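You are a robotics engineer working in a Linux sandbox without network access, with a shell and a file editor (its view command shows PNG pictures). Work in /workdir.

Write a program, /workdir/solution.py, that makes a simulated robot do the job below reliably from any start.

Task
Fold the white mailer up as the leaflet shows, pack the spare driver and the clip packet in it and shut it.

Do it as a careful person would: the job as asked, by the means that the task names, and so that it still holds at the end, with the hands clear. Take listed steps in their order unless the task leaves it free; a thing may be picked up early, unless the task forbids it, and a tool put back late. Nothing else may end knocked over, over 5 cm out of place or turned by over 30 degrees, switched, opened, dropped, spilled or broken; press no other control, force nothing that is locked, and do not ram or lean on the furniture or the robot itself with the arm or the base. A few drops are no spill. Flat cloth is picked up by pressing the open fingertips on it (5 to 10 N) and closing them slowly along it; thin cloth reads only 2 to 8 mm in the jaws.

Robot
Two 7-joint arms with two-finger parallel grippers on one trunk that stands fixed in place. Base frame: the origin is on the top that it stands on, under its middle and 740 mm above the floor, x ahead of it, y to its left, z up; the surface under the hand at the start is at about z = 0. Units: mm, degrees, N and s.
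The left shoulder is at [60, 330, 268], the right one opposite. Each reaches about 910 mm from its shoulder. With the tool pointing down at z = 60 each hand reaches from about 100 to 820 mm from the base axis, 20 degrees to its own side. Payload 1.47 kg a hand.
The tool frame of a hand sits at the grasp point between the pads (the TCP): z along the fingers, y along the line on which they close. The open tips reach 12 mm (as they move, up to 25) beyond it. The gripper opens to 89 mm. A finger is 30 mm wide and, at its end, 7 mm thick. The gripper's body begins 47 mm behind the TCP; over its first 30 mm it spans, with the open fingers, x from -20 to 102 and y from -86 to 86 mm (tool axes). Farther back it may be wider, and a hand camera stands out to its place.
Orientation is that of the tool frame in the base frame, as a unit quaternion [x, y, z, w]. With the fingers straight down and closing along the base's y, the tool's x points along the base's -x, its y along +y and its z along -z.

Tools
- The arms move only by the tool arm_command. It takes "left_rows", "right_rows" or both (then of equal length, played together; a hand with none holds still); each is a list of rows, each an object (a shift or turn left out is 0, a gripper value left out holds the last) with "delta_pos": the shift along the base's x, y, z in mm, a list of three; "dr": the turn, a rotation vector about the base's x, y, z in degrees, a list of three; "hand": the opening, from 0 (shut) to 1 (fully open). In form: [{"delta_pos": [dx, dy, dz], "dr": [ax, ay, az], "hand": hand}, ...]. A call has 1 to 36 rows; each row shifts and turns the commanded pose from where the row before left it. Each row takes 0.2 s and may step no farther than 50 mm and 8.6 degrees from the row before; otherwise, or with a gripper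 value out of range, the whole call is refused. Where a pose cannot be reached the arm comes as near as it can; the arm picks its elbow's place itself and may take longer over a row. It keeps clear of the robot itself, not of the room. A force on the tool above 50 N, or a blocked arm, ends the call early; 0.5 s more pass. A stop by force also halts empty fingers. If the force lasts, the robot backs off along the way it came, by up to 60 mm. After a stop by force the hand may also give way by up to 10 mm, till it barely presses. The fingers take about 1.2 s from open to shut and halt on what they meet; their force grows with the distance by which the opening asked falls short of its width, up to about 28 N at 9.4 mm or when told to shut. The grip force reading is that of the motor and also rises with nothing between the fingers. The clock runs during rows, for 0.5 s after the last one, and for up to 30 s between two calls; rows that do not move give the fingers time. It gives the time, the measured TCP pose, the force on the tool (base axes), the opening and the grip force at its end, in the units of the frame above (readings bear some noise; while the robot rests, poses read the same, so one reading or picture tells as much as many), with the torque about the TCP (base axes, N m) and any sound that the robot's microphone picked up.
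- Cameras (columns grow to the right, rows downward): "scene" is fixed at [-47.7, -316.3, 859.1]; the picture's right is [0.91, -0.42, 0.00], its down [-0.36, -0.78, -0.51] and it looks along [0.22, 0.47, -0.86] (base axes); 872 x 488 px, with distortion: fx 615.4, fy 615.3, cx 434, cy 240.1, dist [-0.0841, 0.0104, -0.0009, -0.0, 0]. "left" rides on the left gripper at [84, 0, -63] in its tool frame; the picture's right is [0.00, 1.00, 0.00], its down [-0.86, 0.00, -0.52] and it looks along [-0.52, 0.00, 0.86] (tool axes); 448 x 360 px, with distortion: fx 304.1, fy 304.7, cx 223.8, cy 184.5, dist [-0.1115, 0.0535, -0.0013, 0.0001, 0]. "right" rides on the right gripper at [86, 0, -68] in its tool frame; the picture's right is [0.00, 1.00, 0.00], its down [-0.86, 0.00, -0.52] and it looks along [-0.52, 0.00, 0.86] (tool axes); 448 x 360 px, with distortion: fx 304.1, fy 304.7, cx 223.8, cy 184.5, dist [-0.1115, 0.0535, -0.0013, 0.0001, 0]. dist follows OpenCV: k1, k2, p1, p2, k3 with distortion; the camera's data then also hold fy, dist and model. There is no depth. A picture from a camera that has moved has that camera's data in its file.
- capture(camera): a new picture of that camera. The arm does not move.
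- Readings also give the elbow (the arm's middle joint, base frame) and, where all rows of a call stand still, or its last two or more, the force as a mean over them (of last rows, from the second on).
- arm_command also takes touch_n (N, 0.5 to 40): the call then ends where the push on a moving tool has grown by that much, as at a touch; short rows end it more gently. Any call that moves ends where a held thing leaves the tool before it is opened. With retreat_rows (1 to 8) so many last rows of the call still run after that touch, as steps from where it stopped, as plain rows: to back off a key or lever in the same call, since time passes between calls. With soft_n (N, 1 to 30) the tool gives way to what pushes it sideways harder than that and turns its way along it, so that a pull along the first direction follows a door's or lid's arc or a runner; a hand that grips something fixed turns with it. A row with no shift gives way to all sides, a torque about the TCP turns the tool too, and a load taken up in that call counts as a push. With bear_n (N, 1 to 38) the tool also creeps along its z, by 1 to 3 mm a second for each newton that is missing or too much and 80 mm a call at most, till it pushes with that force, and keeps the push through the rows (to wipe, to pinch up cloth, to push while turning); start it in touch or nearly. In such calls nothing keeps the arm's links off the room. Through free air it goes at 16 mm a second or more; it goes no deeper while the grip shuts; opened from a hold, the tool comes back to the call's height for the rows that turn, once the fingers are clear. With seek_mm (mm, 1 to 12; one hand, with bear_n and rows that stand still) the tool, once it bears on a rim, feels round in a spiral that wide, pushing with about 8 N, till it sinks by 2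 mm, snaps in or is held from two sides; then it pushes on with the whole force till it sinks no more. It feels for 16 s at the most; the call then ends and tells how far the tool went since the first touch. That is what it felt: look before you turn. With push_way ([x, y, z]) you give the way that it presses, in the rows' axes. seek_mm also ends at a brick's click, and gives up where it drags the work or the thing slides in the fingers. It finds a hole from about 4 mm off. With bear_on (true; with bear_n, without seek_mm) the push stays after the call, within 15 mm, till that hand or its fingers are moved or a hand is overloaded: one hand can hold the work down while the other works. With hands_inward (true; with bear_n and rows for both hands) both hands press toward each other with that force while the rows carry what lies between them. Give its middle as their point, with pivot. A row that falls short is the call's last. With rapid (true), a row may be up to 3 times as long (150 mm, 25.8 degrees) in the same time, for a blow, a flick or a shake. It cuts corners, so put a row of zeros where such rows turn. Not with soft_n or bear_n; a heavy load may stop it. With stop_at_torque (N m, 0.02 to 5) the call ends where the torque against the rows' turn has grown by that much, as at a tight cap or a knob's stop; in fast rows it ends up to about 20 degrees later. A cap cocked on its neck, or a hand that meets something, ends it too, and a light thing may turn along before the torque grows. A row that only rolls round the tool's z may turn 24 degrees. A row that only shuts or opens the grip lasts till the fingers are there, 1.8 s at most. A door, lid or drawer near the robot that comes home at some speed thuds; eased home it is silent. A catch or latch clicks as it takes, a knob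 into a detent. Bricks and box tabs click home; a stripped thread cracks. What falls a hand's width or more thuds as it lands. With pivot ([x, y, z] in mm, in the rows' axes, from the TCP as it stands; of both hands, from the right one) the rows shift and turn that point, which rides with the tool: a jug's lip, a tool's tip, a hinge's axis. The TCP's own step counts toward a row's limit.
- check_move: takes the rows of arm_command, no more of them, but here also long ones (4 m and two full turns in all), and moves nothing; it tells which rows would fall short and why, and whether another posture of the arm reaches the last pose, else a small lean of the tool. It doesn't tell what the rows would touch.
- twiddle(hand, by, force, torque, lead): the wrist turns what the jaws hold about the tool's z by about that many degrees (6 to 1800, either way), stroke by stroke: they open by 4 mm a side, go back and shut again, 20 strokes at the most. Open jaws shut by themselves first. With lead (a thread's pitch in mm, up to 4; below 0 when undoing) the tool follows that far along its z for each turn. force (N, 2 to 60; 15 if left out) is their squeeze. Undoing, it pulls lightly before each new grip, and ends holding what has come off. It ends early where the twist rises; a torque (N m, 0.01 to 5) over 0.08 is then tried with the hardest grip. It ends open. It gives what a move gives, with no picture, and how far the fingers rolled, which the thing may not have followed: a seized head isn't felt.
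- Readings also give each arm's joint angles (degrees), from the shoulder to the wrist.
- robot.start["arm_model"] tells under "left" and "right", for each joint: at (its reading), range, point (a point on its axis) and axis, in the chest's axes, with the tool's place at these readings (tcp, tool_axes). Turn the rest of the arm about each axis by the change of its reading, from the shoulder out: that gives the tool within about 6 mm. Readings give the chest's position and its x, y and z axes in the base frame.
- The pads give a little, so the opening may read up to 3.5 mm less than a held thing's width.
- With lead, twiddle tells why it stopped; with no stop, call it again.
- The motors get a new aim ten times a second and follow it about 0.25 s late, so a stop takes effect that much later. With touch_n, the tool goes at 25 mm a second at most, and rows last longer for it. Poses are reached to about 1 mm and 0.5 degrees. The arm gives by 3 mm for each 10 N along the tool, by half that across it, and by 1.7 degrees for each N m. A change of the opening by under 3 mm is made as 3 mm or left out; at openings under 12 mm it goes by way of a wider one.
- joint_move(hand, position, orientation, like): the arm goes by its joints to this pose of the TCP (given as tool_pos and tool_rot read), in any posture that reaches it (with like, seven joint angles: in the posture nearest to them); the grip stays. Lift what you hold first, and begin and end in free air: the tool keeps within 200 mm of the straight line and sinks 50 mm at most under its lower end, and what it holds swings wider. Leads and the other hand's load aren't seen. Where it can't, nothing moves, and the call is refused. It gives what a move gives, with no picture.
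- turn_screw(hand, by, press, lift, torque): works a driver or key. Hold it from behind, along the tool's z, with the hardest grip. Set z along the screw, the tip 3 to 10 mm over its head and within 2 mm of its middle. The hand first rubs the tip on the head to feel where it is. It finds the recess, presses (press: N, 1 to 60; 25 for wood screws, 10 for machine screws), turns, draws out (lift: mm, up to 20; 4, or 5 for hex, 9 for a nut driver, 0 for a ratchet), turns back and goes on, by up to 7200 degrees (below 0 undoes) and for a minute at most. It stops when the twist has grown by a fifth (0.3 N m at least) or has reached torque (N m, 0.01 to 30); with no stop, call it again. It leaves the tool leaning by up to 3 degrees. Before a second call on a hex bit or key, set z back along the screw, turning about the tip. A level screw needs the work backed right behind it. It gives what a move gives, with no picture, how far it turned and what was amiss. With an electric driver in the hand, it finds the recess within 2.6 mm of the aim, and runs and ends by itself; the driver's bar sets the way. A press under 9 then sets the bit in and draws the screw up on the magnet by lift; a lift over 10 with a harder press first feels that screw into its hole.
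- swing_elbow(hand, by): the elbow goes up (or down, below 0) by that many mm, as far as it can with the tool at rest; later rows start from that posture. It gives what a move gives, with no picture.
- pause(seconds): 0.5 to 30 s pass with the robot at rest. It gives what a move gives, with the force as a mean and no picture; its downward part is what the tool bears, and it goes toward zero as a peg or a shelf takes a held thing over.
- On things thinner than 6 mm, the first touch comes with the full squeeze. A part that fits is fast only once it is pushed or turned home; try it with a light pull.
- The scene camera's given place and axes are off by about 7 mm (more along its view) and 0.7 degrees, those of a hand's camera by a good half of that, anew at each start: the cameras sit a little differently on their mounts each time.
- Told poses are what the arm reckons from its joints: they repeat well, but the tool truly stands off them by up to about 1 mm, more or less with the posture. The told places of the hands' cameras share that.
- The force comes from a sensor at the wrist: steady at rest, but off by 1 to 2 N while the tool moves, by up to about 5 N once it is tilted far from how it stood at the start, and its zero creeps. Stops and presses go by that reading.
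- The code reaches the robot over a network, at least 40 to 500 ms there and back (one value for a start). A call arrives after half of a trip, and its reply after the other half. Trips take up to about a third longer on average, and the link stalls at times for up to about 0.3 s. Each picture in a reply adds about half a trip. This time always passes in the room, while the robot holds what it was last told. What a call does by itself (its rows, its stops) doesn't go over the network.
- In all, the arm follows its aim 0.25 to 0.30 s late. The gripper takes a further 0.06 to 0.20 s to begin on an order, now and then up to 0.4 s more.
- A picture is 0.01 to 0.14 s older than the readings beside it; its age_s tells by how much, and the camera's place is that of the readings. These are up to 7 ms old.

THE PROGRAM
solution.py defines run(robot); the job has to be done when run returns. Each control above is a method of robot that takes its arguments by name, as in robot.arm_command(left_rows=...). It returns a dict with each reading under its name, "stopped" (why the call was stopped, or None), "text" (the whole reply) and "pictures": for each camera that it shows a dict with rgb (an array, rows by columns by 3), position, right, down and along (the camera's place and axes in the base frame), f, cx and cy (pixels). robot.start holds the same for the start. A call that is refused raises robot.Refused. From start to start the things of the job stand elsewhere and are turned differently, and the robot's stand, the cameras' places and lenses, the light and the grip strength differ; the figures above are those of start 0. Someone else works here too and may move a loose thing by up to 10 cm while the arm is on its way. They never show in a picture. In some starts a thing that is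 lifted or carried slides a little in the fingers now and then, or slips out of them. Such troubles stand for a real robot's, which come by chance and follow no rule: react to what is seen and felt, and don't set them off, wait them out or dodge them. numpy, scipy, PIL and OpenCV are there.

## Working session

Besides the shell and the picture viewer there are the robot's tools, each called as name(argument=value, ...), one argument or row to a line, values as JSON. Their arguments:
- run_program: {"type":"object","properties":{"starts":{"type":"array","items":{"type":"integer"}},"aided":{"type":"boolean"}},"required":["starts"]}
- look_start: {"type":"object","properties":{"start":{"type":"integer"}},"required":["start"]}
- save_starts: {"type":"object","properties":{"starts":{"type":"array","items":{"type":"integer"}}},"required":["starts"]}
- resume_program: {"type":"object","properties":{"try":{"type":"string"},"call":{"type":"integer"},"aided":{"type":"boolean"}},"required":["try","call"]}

Start 0 reads:
time: 0.0
left_tool_pos: [68.3, 730.2, 289.3]
left_tool_rot: [0.0, 1.0, -0.001, -0.001]
left_contact_force: [0.0, 0.0, 0.0]
left_torque: [0.0, 0.0, 0.0]
left_grip_width: 88.8
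left_grip_force: 0.1
left_joint angles: [-88.5, -15.0, -0.3, 122.4, -0.2, 72.8, 91.3]
left_elbow: [59.1, 305.2, 565.3]
right_tool_pos: [512.3, 26.1, 260.8]
right_tool_rot: [0.0, 1.0, 0.001, 0.0]
right_contact_force: [0.0, 0.0, 0.0]
right_torque: [0.0, 0.0, 0.0]
right_grip_width: 88.8
right_grip_force: 0.1
right_joint angles: [22.8, 20.8, 19.1, 85.7, -6.9, 74.6, -137.4]
right_elbow: [192.1, -256.0, 524.2]
chest position: [0.0, 0.0, 268.0]
chest axes: [[1.0, -0.0004, 0.0], [0.0004, 1.0, 0.0], [0.0, 0.0, 1.0]]
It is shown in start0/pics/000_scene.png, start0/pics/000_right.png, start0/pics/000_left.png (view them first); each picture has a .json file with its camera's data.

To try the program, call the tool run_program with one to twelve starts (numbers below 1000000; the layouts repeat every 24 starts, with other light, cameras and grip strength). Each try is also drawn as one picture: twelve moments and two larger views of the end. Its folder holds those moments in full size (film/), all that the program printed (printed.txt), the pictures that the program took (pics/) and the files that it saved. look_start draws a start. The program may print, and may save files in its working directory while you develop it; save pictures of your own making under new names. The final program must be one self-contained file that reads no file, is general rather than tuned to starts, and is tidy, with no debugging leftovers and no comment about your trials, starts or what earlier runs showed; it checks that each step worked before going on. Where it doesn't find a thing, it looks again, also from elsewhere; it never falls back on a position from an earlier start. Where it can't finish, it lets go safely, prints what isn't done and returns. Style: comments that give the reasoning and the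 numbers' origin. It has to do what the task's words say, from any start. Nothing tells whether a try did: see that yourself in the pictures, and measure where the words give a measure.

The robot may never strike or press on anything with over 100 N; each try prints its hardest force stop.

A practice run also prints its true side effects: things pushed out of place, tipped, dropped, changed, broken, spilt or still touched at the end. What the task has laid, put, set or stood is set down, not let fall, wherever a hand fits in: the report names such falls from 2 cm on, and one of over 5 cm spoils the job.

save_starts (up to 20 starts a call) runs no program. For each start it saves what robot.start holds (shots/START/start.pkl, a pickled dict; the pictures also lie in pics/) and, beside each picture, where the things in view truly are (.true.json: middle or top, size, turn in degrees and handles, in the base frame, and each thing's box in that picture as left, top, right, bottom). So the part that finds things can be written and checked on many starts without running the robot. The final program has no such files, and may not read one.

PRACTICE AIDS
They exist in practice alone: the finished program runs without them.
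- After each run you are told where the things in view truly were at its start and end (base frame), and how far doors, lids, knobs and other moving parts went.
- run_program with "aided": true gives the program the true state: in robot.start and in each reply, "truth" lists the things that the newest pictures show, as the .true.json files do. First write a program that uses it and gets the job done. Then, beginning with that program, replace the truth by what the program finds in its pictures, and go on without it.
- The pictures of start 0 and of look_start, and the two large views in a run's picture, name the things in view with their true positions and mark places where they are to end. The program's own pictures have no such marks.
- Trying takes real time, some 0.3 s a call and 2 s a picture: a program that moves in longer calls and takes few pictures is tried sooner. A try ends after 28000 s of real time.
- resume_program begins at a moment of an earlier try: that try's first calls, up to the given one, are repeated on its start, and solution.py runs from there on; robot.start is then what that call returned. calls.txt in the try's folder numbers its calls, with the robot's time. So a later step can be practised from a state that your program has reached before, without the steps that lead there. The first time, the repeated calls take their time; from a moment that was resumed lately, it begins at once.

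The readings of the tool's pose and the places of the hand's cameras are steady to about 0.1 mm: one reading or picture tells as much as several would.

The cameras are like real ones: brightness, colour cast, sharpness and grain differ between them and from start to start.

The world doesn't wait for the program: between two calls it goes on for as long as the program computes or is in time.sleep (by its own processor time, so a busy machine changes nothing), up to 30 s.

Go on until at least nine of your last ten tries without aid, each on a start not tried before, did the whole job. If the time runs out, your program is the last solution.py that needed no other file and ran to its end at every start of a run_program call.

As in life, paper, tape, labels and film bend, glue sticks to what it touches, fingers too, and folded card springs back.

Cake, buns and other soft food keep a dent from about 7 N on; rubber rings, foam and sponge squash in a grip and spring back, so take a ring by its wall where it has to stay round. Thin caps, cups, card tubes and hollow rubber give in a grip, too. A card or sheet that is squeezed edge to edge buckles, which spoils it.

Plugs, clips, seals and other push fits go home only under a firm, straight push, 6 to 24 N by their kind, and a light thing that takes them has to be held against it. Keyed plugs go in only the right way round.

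```bash
cd /workdir; ls -laR . | head -50; cat start0/pics/*.json; nproc; free -g; python3 -V
```

```text
.:
total 16
drwxr-xr-x  4 agent agent 4096 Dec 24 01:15 .
drwxr-xr-x 22 root  root  4096 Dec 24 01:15 ..
drwxr-xr-x  2 agent agent 4096 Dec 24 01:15 pics
drwxr-xr-x  3 agent agent 4096 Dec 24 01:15 start0

./pics:
total 8
drwxr-xr-x 2 agent agent 4096 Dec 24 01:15 .
drwxr-xr-x 4 agent agent 4096 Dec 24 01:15 ..

./start0:
total 12
drwxr-xr-x 3 agent agent 4096 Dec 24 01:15 .
drwxr-xr-x 4 agent agent 4096 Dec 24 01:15 ..
drwxr-xr-x 2 agent agent 4096 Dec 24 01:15 pics

./start0/pics:
total 936
drwxr-xr-x 2 agent agent   4096 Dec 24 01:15 .
drwxr-xr-x 3 agent agent   4096 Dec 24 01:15 ..
-rw-r--r-- 1 agent agent    271 Jan  1  1970 000_left.json
-rw-r--r-- 1 agent agent 222658 Jan  1  1970 000_left.png
-rw-r--r-- 1 agent agent    269 Jan  1  1970 000_right.json
-rw-r--r-- 1 agent agent 207600 Jan  1  1970 000_right.png
-rw-r--r-- 1 agent agent    273 Jan  1  1970 000_scene.json
-rw-r--r-- 1 agent agent 502686 Jan  1  1970 000_scene.png
{"position": [-14.5, 730.0, 351.6], "right": [0.0014, 1.0, -0.0026], "down": [0.8568, 0.0001, 0.5156], "along": [0.5156, -0.003, -0.8568], "f": 304.1, "cx": 223.8, "cy": 184.5, "fy": 304.7, "dist": [-0.1115, 0.0535, -0.0013, 0.0001, 0], "model": "radial", "age_s": 0.042}{"position": [425.4, 27.7, 328.4], "right": [0.001, 1.0, 0.0008], "down": [0.8559, -0.0013, 0.5171], "along": [0.5171, 0.0002, -0.8559], "f": 304.1, "cx": 223.8, "cy": 184.5, "fy": 304.7, "dist": [-0.1115, 0.0535, -0.0013, 0.0001, 0], "model": "radial", "age_s": 0.036}{"position": [-47.7, -316.3, 859.1], "right": [0.9053, -0.4247, 0.0], "down": [-0.3643, -0.7764, -0.5142], "along": [0.2184, 0.4655, -0.8576], "f": 615.4, "cx": 434.0, "cy": 240.1, "fy": 615.3, "dist": [-0.0841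, 0.0104, -0.0009, -0.0, 0], "model": "radial", "age_s": 0.054}2
               total        used        free      shared  buff/cache   available
Mem:               3           0           3           0           0           3
Swap:              0           0           0
Python 3.13.15
```

View /workdir/start0/pics/000_scene.png

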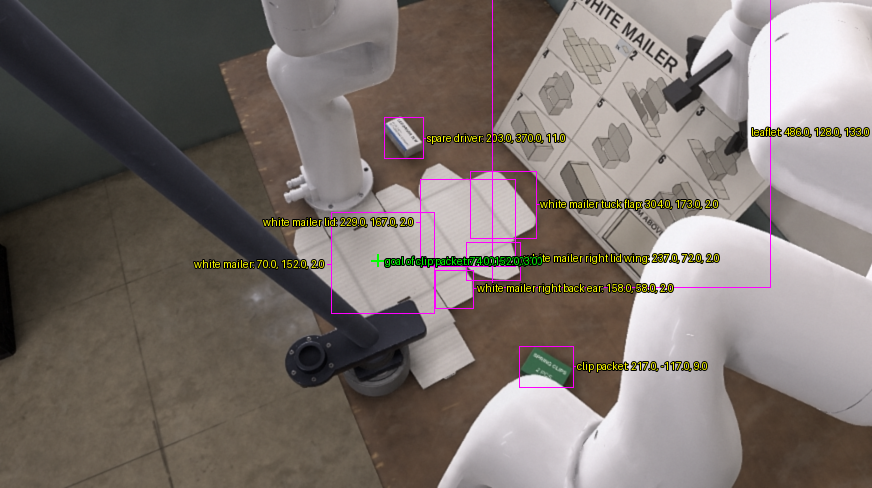

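View /workdir/start0/pics/000_right.png

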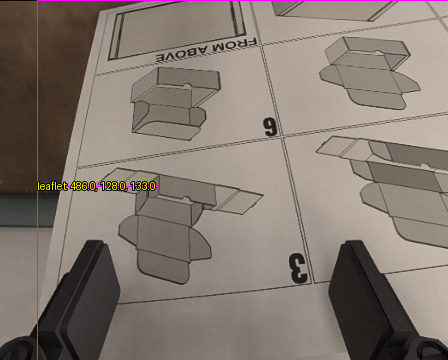

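View /workdir/start0/pics/000_left.png

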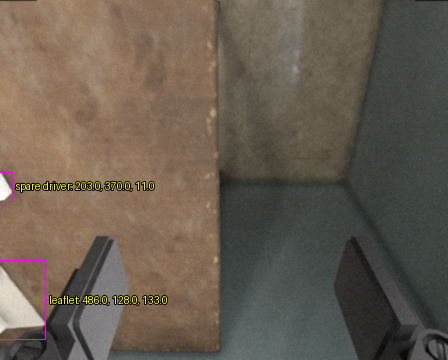

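save_starts(
  starts=[0,1,2,3,4,5,6,7,8,9,10,11,12,13,14,15,16,17,18,19],
)

```text
shots/0: start.pkl, pics/000_scene.true.json, pics/000_right.true.json, pics/000_left.true.json
shots/1: start.pkl, pics/000_scene.true.json, pics/000_right.true.json, pics/000_left.true.json
shots/2: start.pkl, pics/000_scene.true.json, pics/000_right.true.json, pics/000_left.true.json
shots/3: start.pkl, pics/000_scene.true.json, pics/000_right.true.json, pics/000_left.true.json
shots/4: start.pkl, pics/000_scene.true.json, pics/000_right.true.json, pics/000_left.true.json
shots/5: start.pkl, pics/000_scene.true.json, pics/000_right.true.json, pics/000_left.true.json
shots/6: start.pkl, pics/000_scene.true.json, pics/000_right.true.json, pics/000_left.true.json
shots/7: start.pkl, pics/000_scene.true.json, pics/000_right.true.json, pics/000_left.true.json
shots/8: start.pkl, pics/000_scene.true.json, pics/000_right.true.json, pics/000_left.true.json
shots/9: start.pkl, pics/000_scene.true.json, pics/000_right.true.json, pics/000_left.true.json
shots/10: start.pkl, pics/000_scene.true.json, pics/000_right.true.json, pics/000_left.true.json
shots/11: start.pkl, pics/000_scene.true.json, pics/000_right.true.json, pics/000_left.true.json
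shots/12: start.pkl, pics/000_scene.true.json, pics/000_right.true.json, pics/000_left.true.json
shots/13: start.pkl, pics/000_scene.true.json, pics/000_right.true.json, pics/000_left.true.json
shots/14: start.pkl, pics/000_scene.true.json, pics/000_right.true.json, pics/000_left.true.json
shots/15: start.pkl, pics/000_scene.true.json, pics/000_right.true.json, pics/000_left.true.json
shots/16: start.pkl, pics/000_scene.true.json, pics/000_right.true.json, pics/000_left.true.json
shots/17: start.pkl, pics/000_scene.true.json, pics/000_right.true.json, pics/000_left.true.json
shots/18: start.pkl, pics/000_scene.true.json, pics/000_right.true.json, pics/000_left.true.json
shots/19: start.pkl, pics/000_scene.true.json, pics/000_right.true.json, pics/000_left.true.json
```

look_start(
  start=1,
)

```text
time: 0.0
left_tool_pos: [456.0, -75.9, 232.7]
left_tool_rot: [0.0, 1.0, 0.0, 0.0]
left_contact_force: [0.0, 0.0, 0.0]
left_torque: [0.0, 0.0, 0.0]
left_grip_width: 88.7
left_grip_force: 0.1
left_joint angles: [39.9, 18.8, 6.8, 92.2, -2.3, 69.2, -132.8]
left_elbow: [166.1, 232.9, 529.0]
right_tool_pos: [67.5, -730.3, 338.1]
right_tool_rot: [0.001, 1.0, 0.002, -0.001]
right_contact_force: [0.0, 0.0, 0.0]
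right_torque: [0.0, 0.0, 0.0]
right_grip_width: 88.7
right_grip_force: 0.1
right_joint angles: [-86.7, -15.1, -1.9, 114.4, -0.6, 80.8, 91.6]
right_elbow: [56.8, -305.1, 565.0]
chest position: [0.0, -0.1, 267.9]
chest axes: [[1.0, -0.0004, 0.0], [0.0004, 1.0, 0.0], [0.0, 0.0, 1.0]]
pictures: runs/002_start1/pics/000_scene.png, runs/002_start1/pics/000_right.png, runs/002_start1/pics/000_left.png
```

```bash
cd /workdir; cat shots/0/pics/000_scene.true.json; echo; python3 -c "
import pickle
d=pickle.load(open('shots/0/start.pkl','rb'))
for k,v in d.items():
    if k!='pictures': print(k,v)
print({k:list(v.keys()) for k,v in d['pictures'].items()})
"; ls shots/0/pics; pip list 2>/dev/null
```

```text
{"time_s": 0.0, "things": [{"name": "white mailer", "centre": [70.0, 152.0, 2.0], "size": [166.0, 98.0, 3.0], "yaw": -85.0, "tilt": 0, "foot_top_z": [0.0, 3.0], "box": [331, 212, 434, 313]}, {"name": "spare driver", "centre": [203.0, 370.0, 11.0], "size": [74.0, 36.0, 22.0], "yaw": -82.0, "tilt": 0, "foot_top_z": [0.0, 22.0], "box": [384, 117, 423, 158]}, {"name": "white mailer inside", "top": [74.0, 152.0, 3.0], "size": [122.0, 71.0], "yaw": -85.0}, {"name": "clip packet", "centre": [217.0, -117.0, 9.0], "size": [62.0, 42.0, 17.0], "yaw": -59.0, "tilt": 0, "foot_top_z": [0.0, 17.0], "box": [519, 346, 573, 387]}, {"name": "leaflet", "centre": [486.0, 128.0, 133.0], "size": [420.0, 193.0, 265.0], "yaw": -81.0, "tilt": 0, "foot_top_z": [0.0, 265.0], "box": [492, -22, 770, 287]}, {"name": "white mailer tuck flap", "centre": [304.0, 173.0, 2.0], "handles": [[324.0, 175.0, 2.0]], "moves": "turns", "axis": [0.09, -1.0, 0.0], "pivot": [276.0, 171.0, 2.0], "now": -0.0, "shut_open": [90.0, 0.0], "box": [470, 171, 536, 238]}, {"name": "white mailer right lid wing", "centre": [237.0, 72.0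, 2.0], "handles": [[248.0, 50.0, 2.0]], "moves": "turns", "axis": [-1.0, -0.09, 0.0], "pivot": [234.0, 95.0, 2.0], "now": 0.0, "shut_open": [90.0, 0.0], "box": [466, 242, 520, 280]}, {"name": "white mailer lid", "centre": [229.0, 167.0, 2.0], "moves": "turns", "axis": [0.09, -1.0, 0.0], "pivot": [182.0, 162.0, 2.0], "now": -0.0, "shut_open": [90.0, 0.0], "box": [420, 179, 515, 266]}, {"name": "white mailer right back ear", "centre": [158.0, 58.0, 2.0], "handles": [[156.0, 43.0, 2.0]], "moves": "turns", "axis": [-1.0, -0.09, 0.0], "pivot": [158.0, 80.0, 2.0], "now": 0.0, "shut_open": [90.0, 0.0], "box": [435, 270, 473, 308]}]}
stopped None
text time: 0.0
left_tool_pos: [68.3, 730.2, 289.3]
left_tool_rot: [0.0, 1.0, -0.001, -0.001]
left_contact_force: [0.0, 0.0, 0.0]
left_torque: [0.0, 0.0, 0.0]
left_grip_width: 88.8
left_grip_force: 0.1
left_joint angles: [-88.5, -15.0, -0.3, 122.4, -0.2, 72.8, 91.3]
left_elbow: [59.1, 305.2, 565.3]
right_tool_pos: [512.3, 26.1, 260.8]
right_tool_rot: [0.0, 1.0, 0.001, 0.0]
right_contact_force: [0.0, 0.0, 0.0]
right_torque: [0.0, 0.0, 0.0]
right_grip_width: 88.8
right_grip_force: 0.1
right_joint angles: [22.8, 20.8, 19.1, 85.7, -6.9, 74.6, -137.4]
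right_elbow: [192.1, -256.0, 524.2]
chest position: [0.0, 0.0, 268.0]
chest axes: [[1.0, -0.0004, 0.0], [0.0004, 1.0, 0.0], [0.0, 0.0, 1.0]]
time 0.0
left_tool_pos [68.3, 730.2, 289.3]
left_tool_rot [0.0, 1.0, -0.001, -0.001]
left_contact_force [0.0, 0.0, 0.0]
left_torque [0.0, 0.0, 0.0]
left_grip_width 88.8
left_grip_force 0.1
left_joint angles [-88.5, -15.0, -0.3, 122.4, -0.2, 72.8, 91.3]
left_elbow [59.1, 305.2, 565.3]
right_tool_pos [512.3, 26.1, 260.8]
right_tool_rot [0.0, 1.0, 0.001, 0.0]
right_contact_force [0.0, 0.0, 0.0]
right_torque [0.0, 0.0, 0.0]
right_grip_width 88.8
right_grip_force 0.1
right_joint angles [22.8, 20.8, 19.1, 85.7, -6.9, 74.6, -137.4]
right_elbow [192.1, -256.0, 524.2]
chest position [0.0, 0.0, 268.0]
chest axes [[1.0, -0.0004, 0.0], [0.0004, 1.0, 0.0], [0.0, 0.0, 1.0]]
arm_model {'left': {'at': [-88.51, -15.0, -0.27, 122.38, -0.18, 72.75, 91.25], 'range': [[-175.0, 175.0], [-116.0, 118.0], [-175.0, 175.0], [-3.0, 181.0], [-175.0, 175.0], [-95.0, 178.0], [-175.0, 175.0]], 'point': [[60.0, 330.0, 0.0], [60.0, 330.0, 0.0], [58.0, 254.2, 283.0], [59.1, 304.9, 296.6], [66.6, 654.8, 268.3], [66.6, 654.8, 268.3], [68.1, 730.6, 171.1]], 'axis': [[0.0, 0.0, -1.0], [-0.9997, 0.026, 0.0], [0.0067, 0.2588, -0.9659], [-0.9998, 0.0213, -0.0012], [-0.0207, -0.9541, 0.2987], [-0.9998, 0.0223, 0.0017], [0.0018, 0.0022, 1.0]], 'slides': [False, False, False, False, False, False, False], 'tcp': [67.9, 730.2, 21.3], 'tool_axes': [[-1.0, 0.0004, 0.0018], [0.0004, 1.0, -0.0022], [-0.0018, -0.0022, -1.0]]}, 'right': {'at': [22.79, 20.8, 19.14, 85.75, -6.87, 74.57, -137.4], 'range': [[-175.0, 175.0], [-116.0, 118.0], [-175.0, 175.0], [-3.0, 181.0], [-175.0, 175.0], [-95.0, 178.0], [-175.0, 175.0]], 'point': [[60.0, -330.0, 0.0], [60.0, -330.0, 0.0], [155.9, -289.7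, 273.9], [192.0, -255.9, 256.3], [456.4, -25.4, 239.7], [456.4, -25.4, 239.7], [512.3, 26.2, 142.8]], 'axis': [[0.0, 0.0, 1.0], [-0.3873, 0.9219, 0.0], [0.3273, 0.1375, 0.9349], [-0.6485, 0.7523, 0.1164], [0.7096, 0.6528, -0.2652], [-0.6768, 0.7362, 0.001], [0.0, 0.0014, -1.0]], 'slides': [False, False, False, False, False, False, False], 'tcp': [512.3, 26.4, -7.0], 'tool_axes': [[-1.0, 0.0002, 0.0], [0.0002, 1.0, 0.0014], [0.0, 0.0014, -1.0]]}}
{'scene': ['position', 'right', 'down', 'along', 'f', 'cx', 'cy', 'fy', 'dist', 'model', 'age_s', 'rgb'], 'right': ['position', 'right', 'down', 'along', 'f', 'cx', 'cy', 'fy', 'dist', 'model', 'age_s', 'rgb'], 'left': ['position', 'right', 'down', 'along', 'f', 'cx', 'cy', 'fy', 'dist', 'model', 'age_s', 'rgb']}
000_left.json
000_left.png
000_left.true.json
000_right.json
000_right.png
000_right.true.json
000_scene.json
000_scene.png
000_scene.true.json
```

View /workdir/runs/002_start1/pics/000_scene.png

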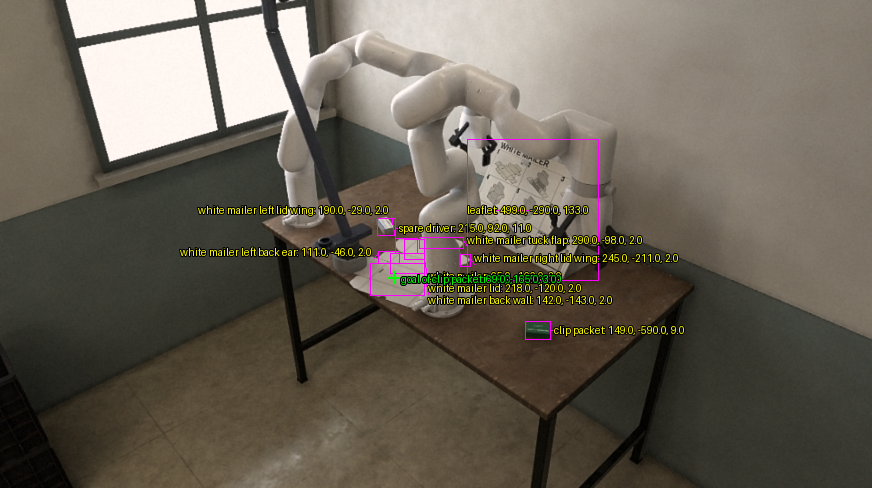

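save_starts(
  starts=[20,21,22,23,24,25,26,27],
)

```text
shots/20: start.pkl, pics/000_scene.true.json, pics/000_right.true.json, pics/000_left.true.json
shots/21: start.pkl, pics/000_scene.true.json, pics/000_right.true.json, pics/000_left.true.json
shots/22: start.pkl, pics/000_scene.true.json, pics/000_right.true.json, pics/000_left.true.json
shots/23: start.pkl, pics/000_scene.true.json, pics/000_right.true.json, pics/000_left.true.json
shots/24: start.pkl, pics/000_scene.true.json, pics/000_right.true.json, pics/000_left.true.json
shots/25: start.pkl, pics/000_scene.true.json, pics/000_right.true.json, pics/000_left.true.json
shots/26: start.pkl, pics/000_scene.true.json, pics/000_right.true.json, pics/000_left.true.json
shots/27: start.pkl, pics/000_scene.true.json, pics/000_right.true.json, pics/000_left.true.json
```

```bash
cd /workdir; cat > survey.py <<'E'
import pickle,json,numpy as np,cv2
ims=[]
for s in range(28):
    d=pickle.load(open(f'shots/{s}/start.pkl','rb'))
    th={}
    for c in ['scene','left','right']:
        for t in json.load(open(f'shots/{s}/pics/000_{c}.true.json'))['things']: th[t['name']]=t
    g=lambda n:(th[n]['centre'],th[n]['size'],th[n]['yaw']) if n in th else None
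    print(s,'cam',d['pictures']['scene']['position'],d['pictures']['scene']['rgb'].shape,d['pictures']['scene']['f'],'L',d['left_tool_pos'],'R',d['right_tool_pos'],d['arm_model']['left']['point'][0],d['chest position'])
    for n in ['white mailer','spare driver','clip packet','leaflet']: print('    ',n,g(n))
    print('    others',[n for n in th if not n.startswith('white mailer') and n not in ['spare driver','clip packet','leaflet']])
    im=d['pictures']['scene']['rgb'][:,:,::-1].copy()
    cv2.putText(im,str(s),(10,40),0,1.3,(0,255,255),3)
    ims.append(cv2.resize(im,(654,366)))
for k in range(2):
    cv2.imwrite(f'pics/survey{k}.png',np.vstack([np.hstack(ims[k*12+r*3:k*12+r*3+3]) for r in range(4)]))
E
python3 survey.py
```

```text
0 cam [ -47.7 -316.3  859.1] (488, 872, 3) 615.4 L [68.3, 730.2, 289.3] R [512.3, 26.1, 260.8] [60.0, 330.0, 0.0] [0.0, 0.0, 268.0]
     white mailer ([70.0, 152.0, 2.0], [166.0, 98.0, 3.0], -85.0)
     spare driver ([203.0, 370.0, 11.0], [74.0, 36.0, 22.0], -82.0)
     clip packet ([217.0, -117.0, 9.0], [62.0, 42.0, 17.0], -59.0)
     leaflet ([486.0, 128.0, 133.0], [420.0, 193.0, 265.0], -81.0)
    others []
1 cam [ -888.1 -1298.6  1023.1] (488, 872, 3) 620.5 L [456.0, -75.9, 232.7] R [67.5, -730.3, 338.1] [60.0, 330.0, 0.0] [0.0, -0.1, 267.9]
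     white mailer ([65.0, -166.0, 2.0], [166.0, 98.0, 3.0], -73.0)
     spare driver ([215.0, 92.0, 11.0], [74.0, 36.0, 22.0], -110.0)
     clip packet ([149.0, -590.0, 9.0], [62.0, 42.0, 17.0], 127.0)
     leaflet ([499.0, -290.0, 133.0], [420.0, 193.0, 265.0], -94.0)
    others []
2 cam [ -41.4  -67.6 1017.7] (488, 872, 3) 377.1 L [395.9, 442.3, 328.5] R [455.6, 81.9, 293.0] [60.0, 330.0, 0.0] [-0.0, -0.0, 268.1]
     white mailer ([63.0, 157.0, 2.0], [166.0, 98.0, 3.0], -96.0)
     spare driver ([256.0, 322.0, 11.0], [74.0, 36.0, 22.0], 6.0)
     clip packet ([75.0, -150.0, 9.0], [62.0, 42.0, 17.0], -78.0)
     leaflet ([511.0, 124.0, 133.0], [420.0, 193.0, 265.0], -85.0)
    others []
3 cam [-184.   425.7  781.4] (488, 872, 3) 620.5 L [462.3, -26.1, 297.2] R [68.4, -730.5, 237.6] [60.0, 330.0, 0.0] [0.0, 0.0, 267.9]
     white mailer ([50.0, -172.0, 2.0], [166.0, 98.0, 3.0], -76.0)
     spare driver None
     clip packet ([165.0, -449.0, 9.0], [62.0, 42.0, 17.0], -154.0)
     leaflet ([493.0, -214.0, 133.0], [420.0, 193.0, 265.0], -91.0)
    others []
4 cam [-133.2 -402.9  850.4] (488, 872, 3) 530.5 L [68.8, 730.4, 250.8] R [389.9, 35.2, 283.2] [60.0, 330.0, 0.0] [-0.0, 0.1, 268.0]
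     white mailer ([140.0, 155.0, 2.0], [166.0, 98.0, 3.0], -116.0)
     spare driver ([107.0, 522.0, 11.0], [74.0, 36.0, 22.0], -35.0)
     clip packet None
     leaflet ([493.0, 230.0, 133.0], [420.0, 193.0, 265.0], -84.0)
    others []
5 cam [-456.  -291.5  706.3] (488, 872, 3) 538.7 L [68.6, 730.8, 326.7] R [386.1, 68.0, 317.0] [60.0, 330.0, 0.0] [0.1, 0.2, 268.0]
     white mailer ([173.0, 56.0, 2.0], [166.0, 98.0, 3.0], -52.0)
     spare driver ([195.0, 525.0, 11.0], [74.0, 36.0, 22.0], 75.0)
     clip packet ([113.0, -201.0, 9.0], [62.0, 42.0, 17.0], 50.0)
     leaflet ([527.0, 215.0, 133.0], [420.0, 193.0, 265.0], -93.0)
    others []
6 cam [-232.8 -352.5  626.1] (488, 872, 3) 620.5 L [68.3, 730.2, 341.3] R [457.2, 72.5, 236.0] [60.0, 330.0, 0.0] [0.1, -0.2, 267.9]
     white mailer ([93.0, 169.0, 2.0], [166.0, 98.0, 3.0], -77.0)
     spare driver ([267.0, 550.0, 11.0], [74.0, 36.0, 22.0], -95.0)
     clip packet ([236.0, -17.0, 9.0], [62.0, 42.0, 17.0], 125.0)
     leaflet ([518.0, 154.0, 133.0], [420.0, 193.0, 265.0], -83.0)
    others []
7 cam [-137.8  297.9  939.3] (488, 872, 3) 509.3 L [462.2, -3.0, 313.6] R [68.0, -730.0, 234.2] [60.0, 330.0, 0.0] [0.0, 0.0, 268.0]
     white mailer ([99.0, -165.0, 2.0], [166.0, 98.0, 3.0], -111.0)
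     spare driver ([117.0, 139.0, 11.0], [74.0, 36.0, 22.0], -139.0)
     clip packet ([190.0, -449.0, 9.0], [62.0, 42.0, 17.0], 115.0)
     leaflet ([478.0, -207.0, 133.0], [420.0, 193.0, 265.0], -104.0)
    others []
8 cam [-405.4  298.8  704. ] (488, 872, 3) 613.6 L [387.8, -53.9, 279.5] R [68.5, -729.9, 282.5] [60.0, 330.0, 0.0] [0.0, 0.2, 268.0]
     white mailer ([110.0, -186.0, 2.0], [166.0, 98.0, 3.0], -27.0)
     spare driver ([273.0, 116.0, 11.0], [74.0, 36.0, 22.0], -140.0)
     clip packet ([180.0, -511.0, 9.0], [62.0, 42.0, 17.0], -83.0)
     leaflet ([509.0, -15.0, 133.0], [420.0, 193.0, 265.0], -89.0)
    others []
9 cam [ -27.4 -255.8  881.6] (488, 872, 3) 599.6 L [68.8, 730.3, 321.4] R [462.5, 25.9, 280.1] [60.0, 330.0, 0.0] [-0.1, 0.0, 267.9]
     white mailer ([102.0, 154.0, 2.0], [166.0, 98.0, 3.0], -122.0)
     spare driver ([197.0, 433.0, 11.0], [74.0, 36.0, 22.0], 169.0)
     clip packet ([236.0, -105.0, 9.0], [62.0, 42.0, 17.0], 168.0)
     leaflet ([481.0, 115.0, 133.0], [420.0, 193.0, 265.0], -83.0)
    others []
10 cam [ -51.3  194.9 1139.8] (488, 872, 3) 576.3 L [68.0, 729.9, 260.6] R [460.0, 49.9, 238.3] [60.0, 330.0, 0.0] [-0.2, 0.2, 268.0]
     white mailer ([74.0, 161.0, 2.0], [166.0, 98.0, 3.0], -146.0)
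     spare driver None
     clip packet ([52.0, -113.0, 9.0], [62.0, 42.0, 17.0], -115.0)
     leaflet ([524.0, 220.0, 133.0], [420.0, 193.0, 265.0], -85.0)
    others []
11 cam [-310.2  200.3 1012.9] (488, 872, 3) 417.2 L [462.8, -9.2, 315.0] R [68.5, -730.6, 324.1] [60.0, 330.0, 0.0] [0.0, -0.1, 268.1]
     white mailer ([109.0, -110.0, 2.0], [166.0, 98.0, 3.0], -95.0)
     spare driver ([12.0, 226.0, 11.0], [74.0, 36.0, 22.0], 70.0)
     clip packet ([112.0, -496.0, 9.0], [62.0, 42.0, 17.0], -130.0)
     leaflet ([505.0, -90.0, 133.0], [420.0, 193.0, 265.0], -92.0)
    others []
12 cam [ 181.  -678.7  535.3] (488, 872, 3) 542.2 L [395.4, 457.8, 295.9] R [390.3, 31.5, 292.2] [60.0, 330.0, 0.0] [-0.0, 0.0, 267.9]
     white mailer ([83.0, 175.0, 2.0], [166.0, 98.0, 3.0], -114.0)
     spare driver ([211.0, 572.0, 11.0], [74.0, 36.0, 22.0], -9.0)
     clip packet ([160.0, -185.0, 9.0], [62.0, 42.0, 17.0], -13.0)
     leaflet ([488.0, 310.0, 133.0], [420.0, 193.0, 265.0], -75.0)
    others []
13 cam [-139.1  336.1  851.5] (488, 872, 3) 483.2 L [461.8, -34.3, 212.3] R [69.0, -730.7, 332.7] [60.0, 330.0, 0.0] [0.2, 0.1, 267.9]
     white mailer ([137.0, -154.0, 2.0], [166.0, 98.0, 3.0], -102.0)
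     spare driver None
     clip packet ([248.0, -499.0, 9.0], [62.0, 42.0, 17.0], -85.0)
     leaflet ([524.0, -144.0, 133.0], [420.0, 193.0, 265.0], -93.0)
    others []
14 cam [-240.3 -585.1  695.2] (488, 872, 3) 600.0 L [68.7, 730.5, 315.0] R [457.8, 68.9, 247.8] [60.0, 330.0, 0.0] [-0.1, 0.0, 267.8]
     white mailer ([3.0, 166.0, 2.0], [166.0, 98.0, 3.0], -112.0)
     spare driver ([162.0, 438.0, 11.0], [74.0, 36.0, 22.0], 154.0)
     clip packet ([10.0, -179.0, 9.0], [62.0, 42.0, 17.0], 3.0)
     leaflet ([412.0, 272.0, 133.0], [420.0, 193.0, 265.0], -77.0)
    others []
15 cam [-531.1 -716.4 1285.9] (488, 872, 3) 620.5 L [68.8, 730.3, 341.5] R [462.6, 23.0, 314.7] [60.0, 330.0, 0.0] [-0.1, -0.0, 267.9]
     white mailer ([140.0, 175.0, 2.0], [166.0, 98.0, 3.0], -57.0)
     spare driver ([175.0, 524.0, 11.0], [74.0, 36.0, 22.0], -131.0)
     clip packet ([99.0, -60.0, 9.0], [62.0, 42.0, 17.0], 171.0)
     leaflet ([516.0, 185.0, 133.0], [420.0, 193.0, 265.0], -96.0)
    others []
16 cam [-332.7 -512.9  581.9] (488, 872, 3) 620.5 L [424.8, 183.7, 293.7] R [417.8, -199.6, 293.8] [60.0, 330.0, 0.0] [0.1, 0.0, 268.0]
     white mailer ([177.0, -19.0, 2.0], [166.0, 98.0, 3.0], -71.0)
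     spare driver ([233.0, 309.0, 11.0], [74.0, 36.0, 22.0], 16.0)
     clip packet ([277.0, -317.0, 9.0], [62.0, 42.0, 17.0], -105.0)
     leaflet ([545.0, -7.0, 133.0], [420.0, 193.0, 265.0], -90.0)
    others []
17 cam [ 406.3 -936.7  749.5] (488, 872, 3) 516.7 L [388.6, -47.5, 307.9] R [68.5, -730.5, 318.6] [60.0, 330.0, 0.0] [0.2, 0.0, 268.0]
     white mailer ([122.0, -175.0, 2.0], [166.0, 98.0, 3.0], 127.0)
     spare driver ([185.0, -573.0, 11.0], [74.0, 36.0, 22.0], -94.0)
     clip packet ([37.0, 135.0, 9.0], [62.0, 42.0, 17.0], 83.0)
     leaflet None
    others []
18 cam [-561.5 -514.2  907.9] (488, 872, 3) 620.5 L [69.3, 730.4, 341.7] R [391.3, 20.2, 254.1] [60.0, 330.0, 0.0] [-0.1, -0.1, 267.9]
     white mailer ([21.0, 174.0, 2.0], [166.0, 98.0, 3.0], -107.0)
     spare driver ([150.0, 465.0, 11.0], [74.0, 36.0, 22.0], 75.0)
     clip packet ([187.0, -109.0, 9.0], [62.0, 42.0, 17.0], 120.0)
     leaflet ([425.0, 259.0, 133.0], [420.0, 193.0, 265.0], -92.0)
    others []
19 cam [-407.4 -432.6  307.8] (488, 872, 3) 620.5 L [431.4, 473.5, 285.7] R [454.1, 88.4, 297.3] [60.0, 330.0, 0.0] [0.1, 0.0, 268.0]
     white mailer ([74.0, 164.0, 2.0], [166.0, 98.0, 3.0], -90.0)
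     spare driver ([60.0, 615.0, 11.0], [74.0, 36.0, 22.0], 146.0)
     clip packet ([160.0, -75.0, 9.0], [62.0, 42.0, 17.0], 74.0)
     leaflet ([507.0, 162.0, 133.0], [420.0, 193.0, 265.0], -81.0)
    others []
20 cam [  6.5 269.1 898.6] (488, 872, 3) 490.1 L [504.5, -21.5, 242.4] R [67.2, -730.3, 341.3] [60.0, 330.0, 0.0] [-0.0, -0.1, 268.1]
     white mailer ([52.0, -164.0, 2.0], [166.0, 98.0, 3.0], -118.0)
     spare driver ([144.0, 97.0, 11.0], [74.0, 36.0, 22.0], -56.0)
     clip packet ([193.0, -480.0, 9.0], [62.0, 42.0, 17.0], 120.0)
     leaflet ([495.0, -171.0, 133.0], [420.0, 193.0, 265.0], -92.0)
    others []
21 cam [-392.6 -655.3  804.7] (488, 872, 3) 620.5 L [68.4, 730.3, 342.4] R [505.6, 3.2, 329.7] [60.0, 330.0, 0.0] [-0.0, -0.1, 268.2]
     white mailer ([136.0, 177.0, 2.0], [166.0, 98.0, 3.0], -37.0)
     spare driver ([139.0, 619.0, 11.0], [74.0, 36.0, 22.0], -29.0)
     clip packet None
     leaflet ([503.0, 222.0, 133.0], [420.0, 193.0, 265.0], -83.0)
    others []
22 cam [-247.2 -401.7  732. ] (488, 872, 3) 530.3 L [410.8, 491.8, 314.1] R [387.4, 58.9, 340.0] [60.0, 330.0, 0.0] [0.1, 0.0, 268.0]
     white mailer ([95.0, 155.0, 2.0], [166.0, 98.0, 3.0], -104.0)
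     spare driver ([300.0, 402.0, 11.0], [74.0, 36.0, 22.0], -128.0)
     clip packet ([131.0, -121.0, 9.0], [62.0, 42.0, 17.0], 71.0)
     leaflet ([521.0, 241.0, 133.0], [420.0, 193.0, 265.0], -96.0)
    others []
23 cam [-256.1  348.7  689.6] (488, 872, 3) 585.0 L [462.8, -13.2, 289.9] R [186.1, -710.0, 341.4] [60.0, 330.0, 0.0] [-0.2, 0.1, 268.1]
     white mailer ([114.0, -165.0, 2.0], [166.0, 98.0, 3.0], -89.0)
     spare driver ([198.0, 90.0, 11.0], [74.0, 36.0, 22.0], 177.0)
     clip packet ([17.0, -561.0, 9.0], [62.0, 42.0, 17.0], 22.0)
     leaflet ([501.0, -257.0, 133.0], [420.0, 193.0, 265.0], -92.0)
    others []
24 cam [-278.2 -360.9  687.9] (488, 872, 3) 620.5 L [68.9, 730.9, 329.0] R [461.7, 28.5, 332.5] [60.0, 330.0, 0.0] [-0.1, 0.1, 268.0]
     white mailer ([70.0, 152.0, 2.0], [166.0, 98.0, 3.0], -85.0)
     spare driver ([203.0, 370.0, 11.0], [74.0, 36.0, 22.0], -82.0)
     clip packet ([217.0, -117.0, 9.0], [62.0, 42.0, 17.0], -59.0)
     leaflet ([486.0, 128.0, 133.0], [420.0, 193.0, 265.0], -81.0)
    others []
25 cam [-185.9  481.5 1113.9] (488, 872, 3) 620.5 L [461.7, -32.1, 337.8] R [68.4, -730.6, 276.7] [60.0, 330.0, 0.0] [0.1, 0.0, 268.0]
     white mailer ([65.0, -166.0, 2.0], [166.0, 98.0, 3.0], -73.0)
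     spare driver ([215.0, 92.0, 11.0], [74.0, 36.0, 22.0], -110.0)
     clip packet ([149.0, -590.0, 9.0], [62.0, 42.0, 17.0], 127.0)
     leaflet ([499.0, -290.0, 133.0], [420.0, 193.0, 265.0], -94.0)
    others []
26 cam [-316.2 -443.8  690.3] (488, 872, 3) 511.8 L [393.7, 513.6, 319.1] R [389.8, 34.8, 334.8] [60.0, 330.0, 0.0] [-0.0, -0.1, 267.8]
     white mailer ([63.0, 157.0, 2.0], [166.0, 98.0, 3.0], -96.0)
     spare driver ([256.0, 322.0, 11.0], [74.0, 36.0, 22.0], 6.0)
     clip packet ([75.0, -150.0, 9.0], [62.0, 42.0, 17.0], -78.0)
     leaflet ([511.0, 124.0, 133.0], [420.0, 193.0, 265.0], -85.0)
    others []
27 cam [-378.4  328.8  748.2] (488, 872, 3) 546.8 L [462.9, -16.8, 324.7] R [68.7, -730.7, 341.6] [60.0, 330.0, 0.0] [0.1, -0.1, 267.9]
     white mailer ([50.0, -172.0, 2.0], [166.0, 98.0, 3.0], -76.0)
     spare driver ([206.0, 195.0, 11.0], [74.0, 36.0, 22.0], 35.0)
     clip packet ([165.0, -449.0, 9.0], [62.0, 42.0, 17.0], -154.0)
     leaflet ([493.0, -214.0, 133.0], [420.0, 193.0, 265.0], -91.0)
    others []
```

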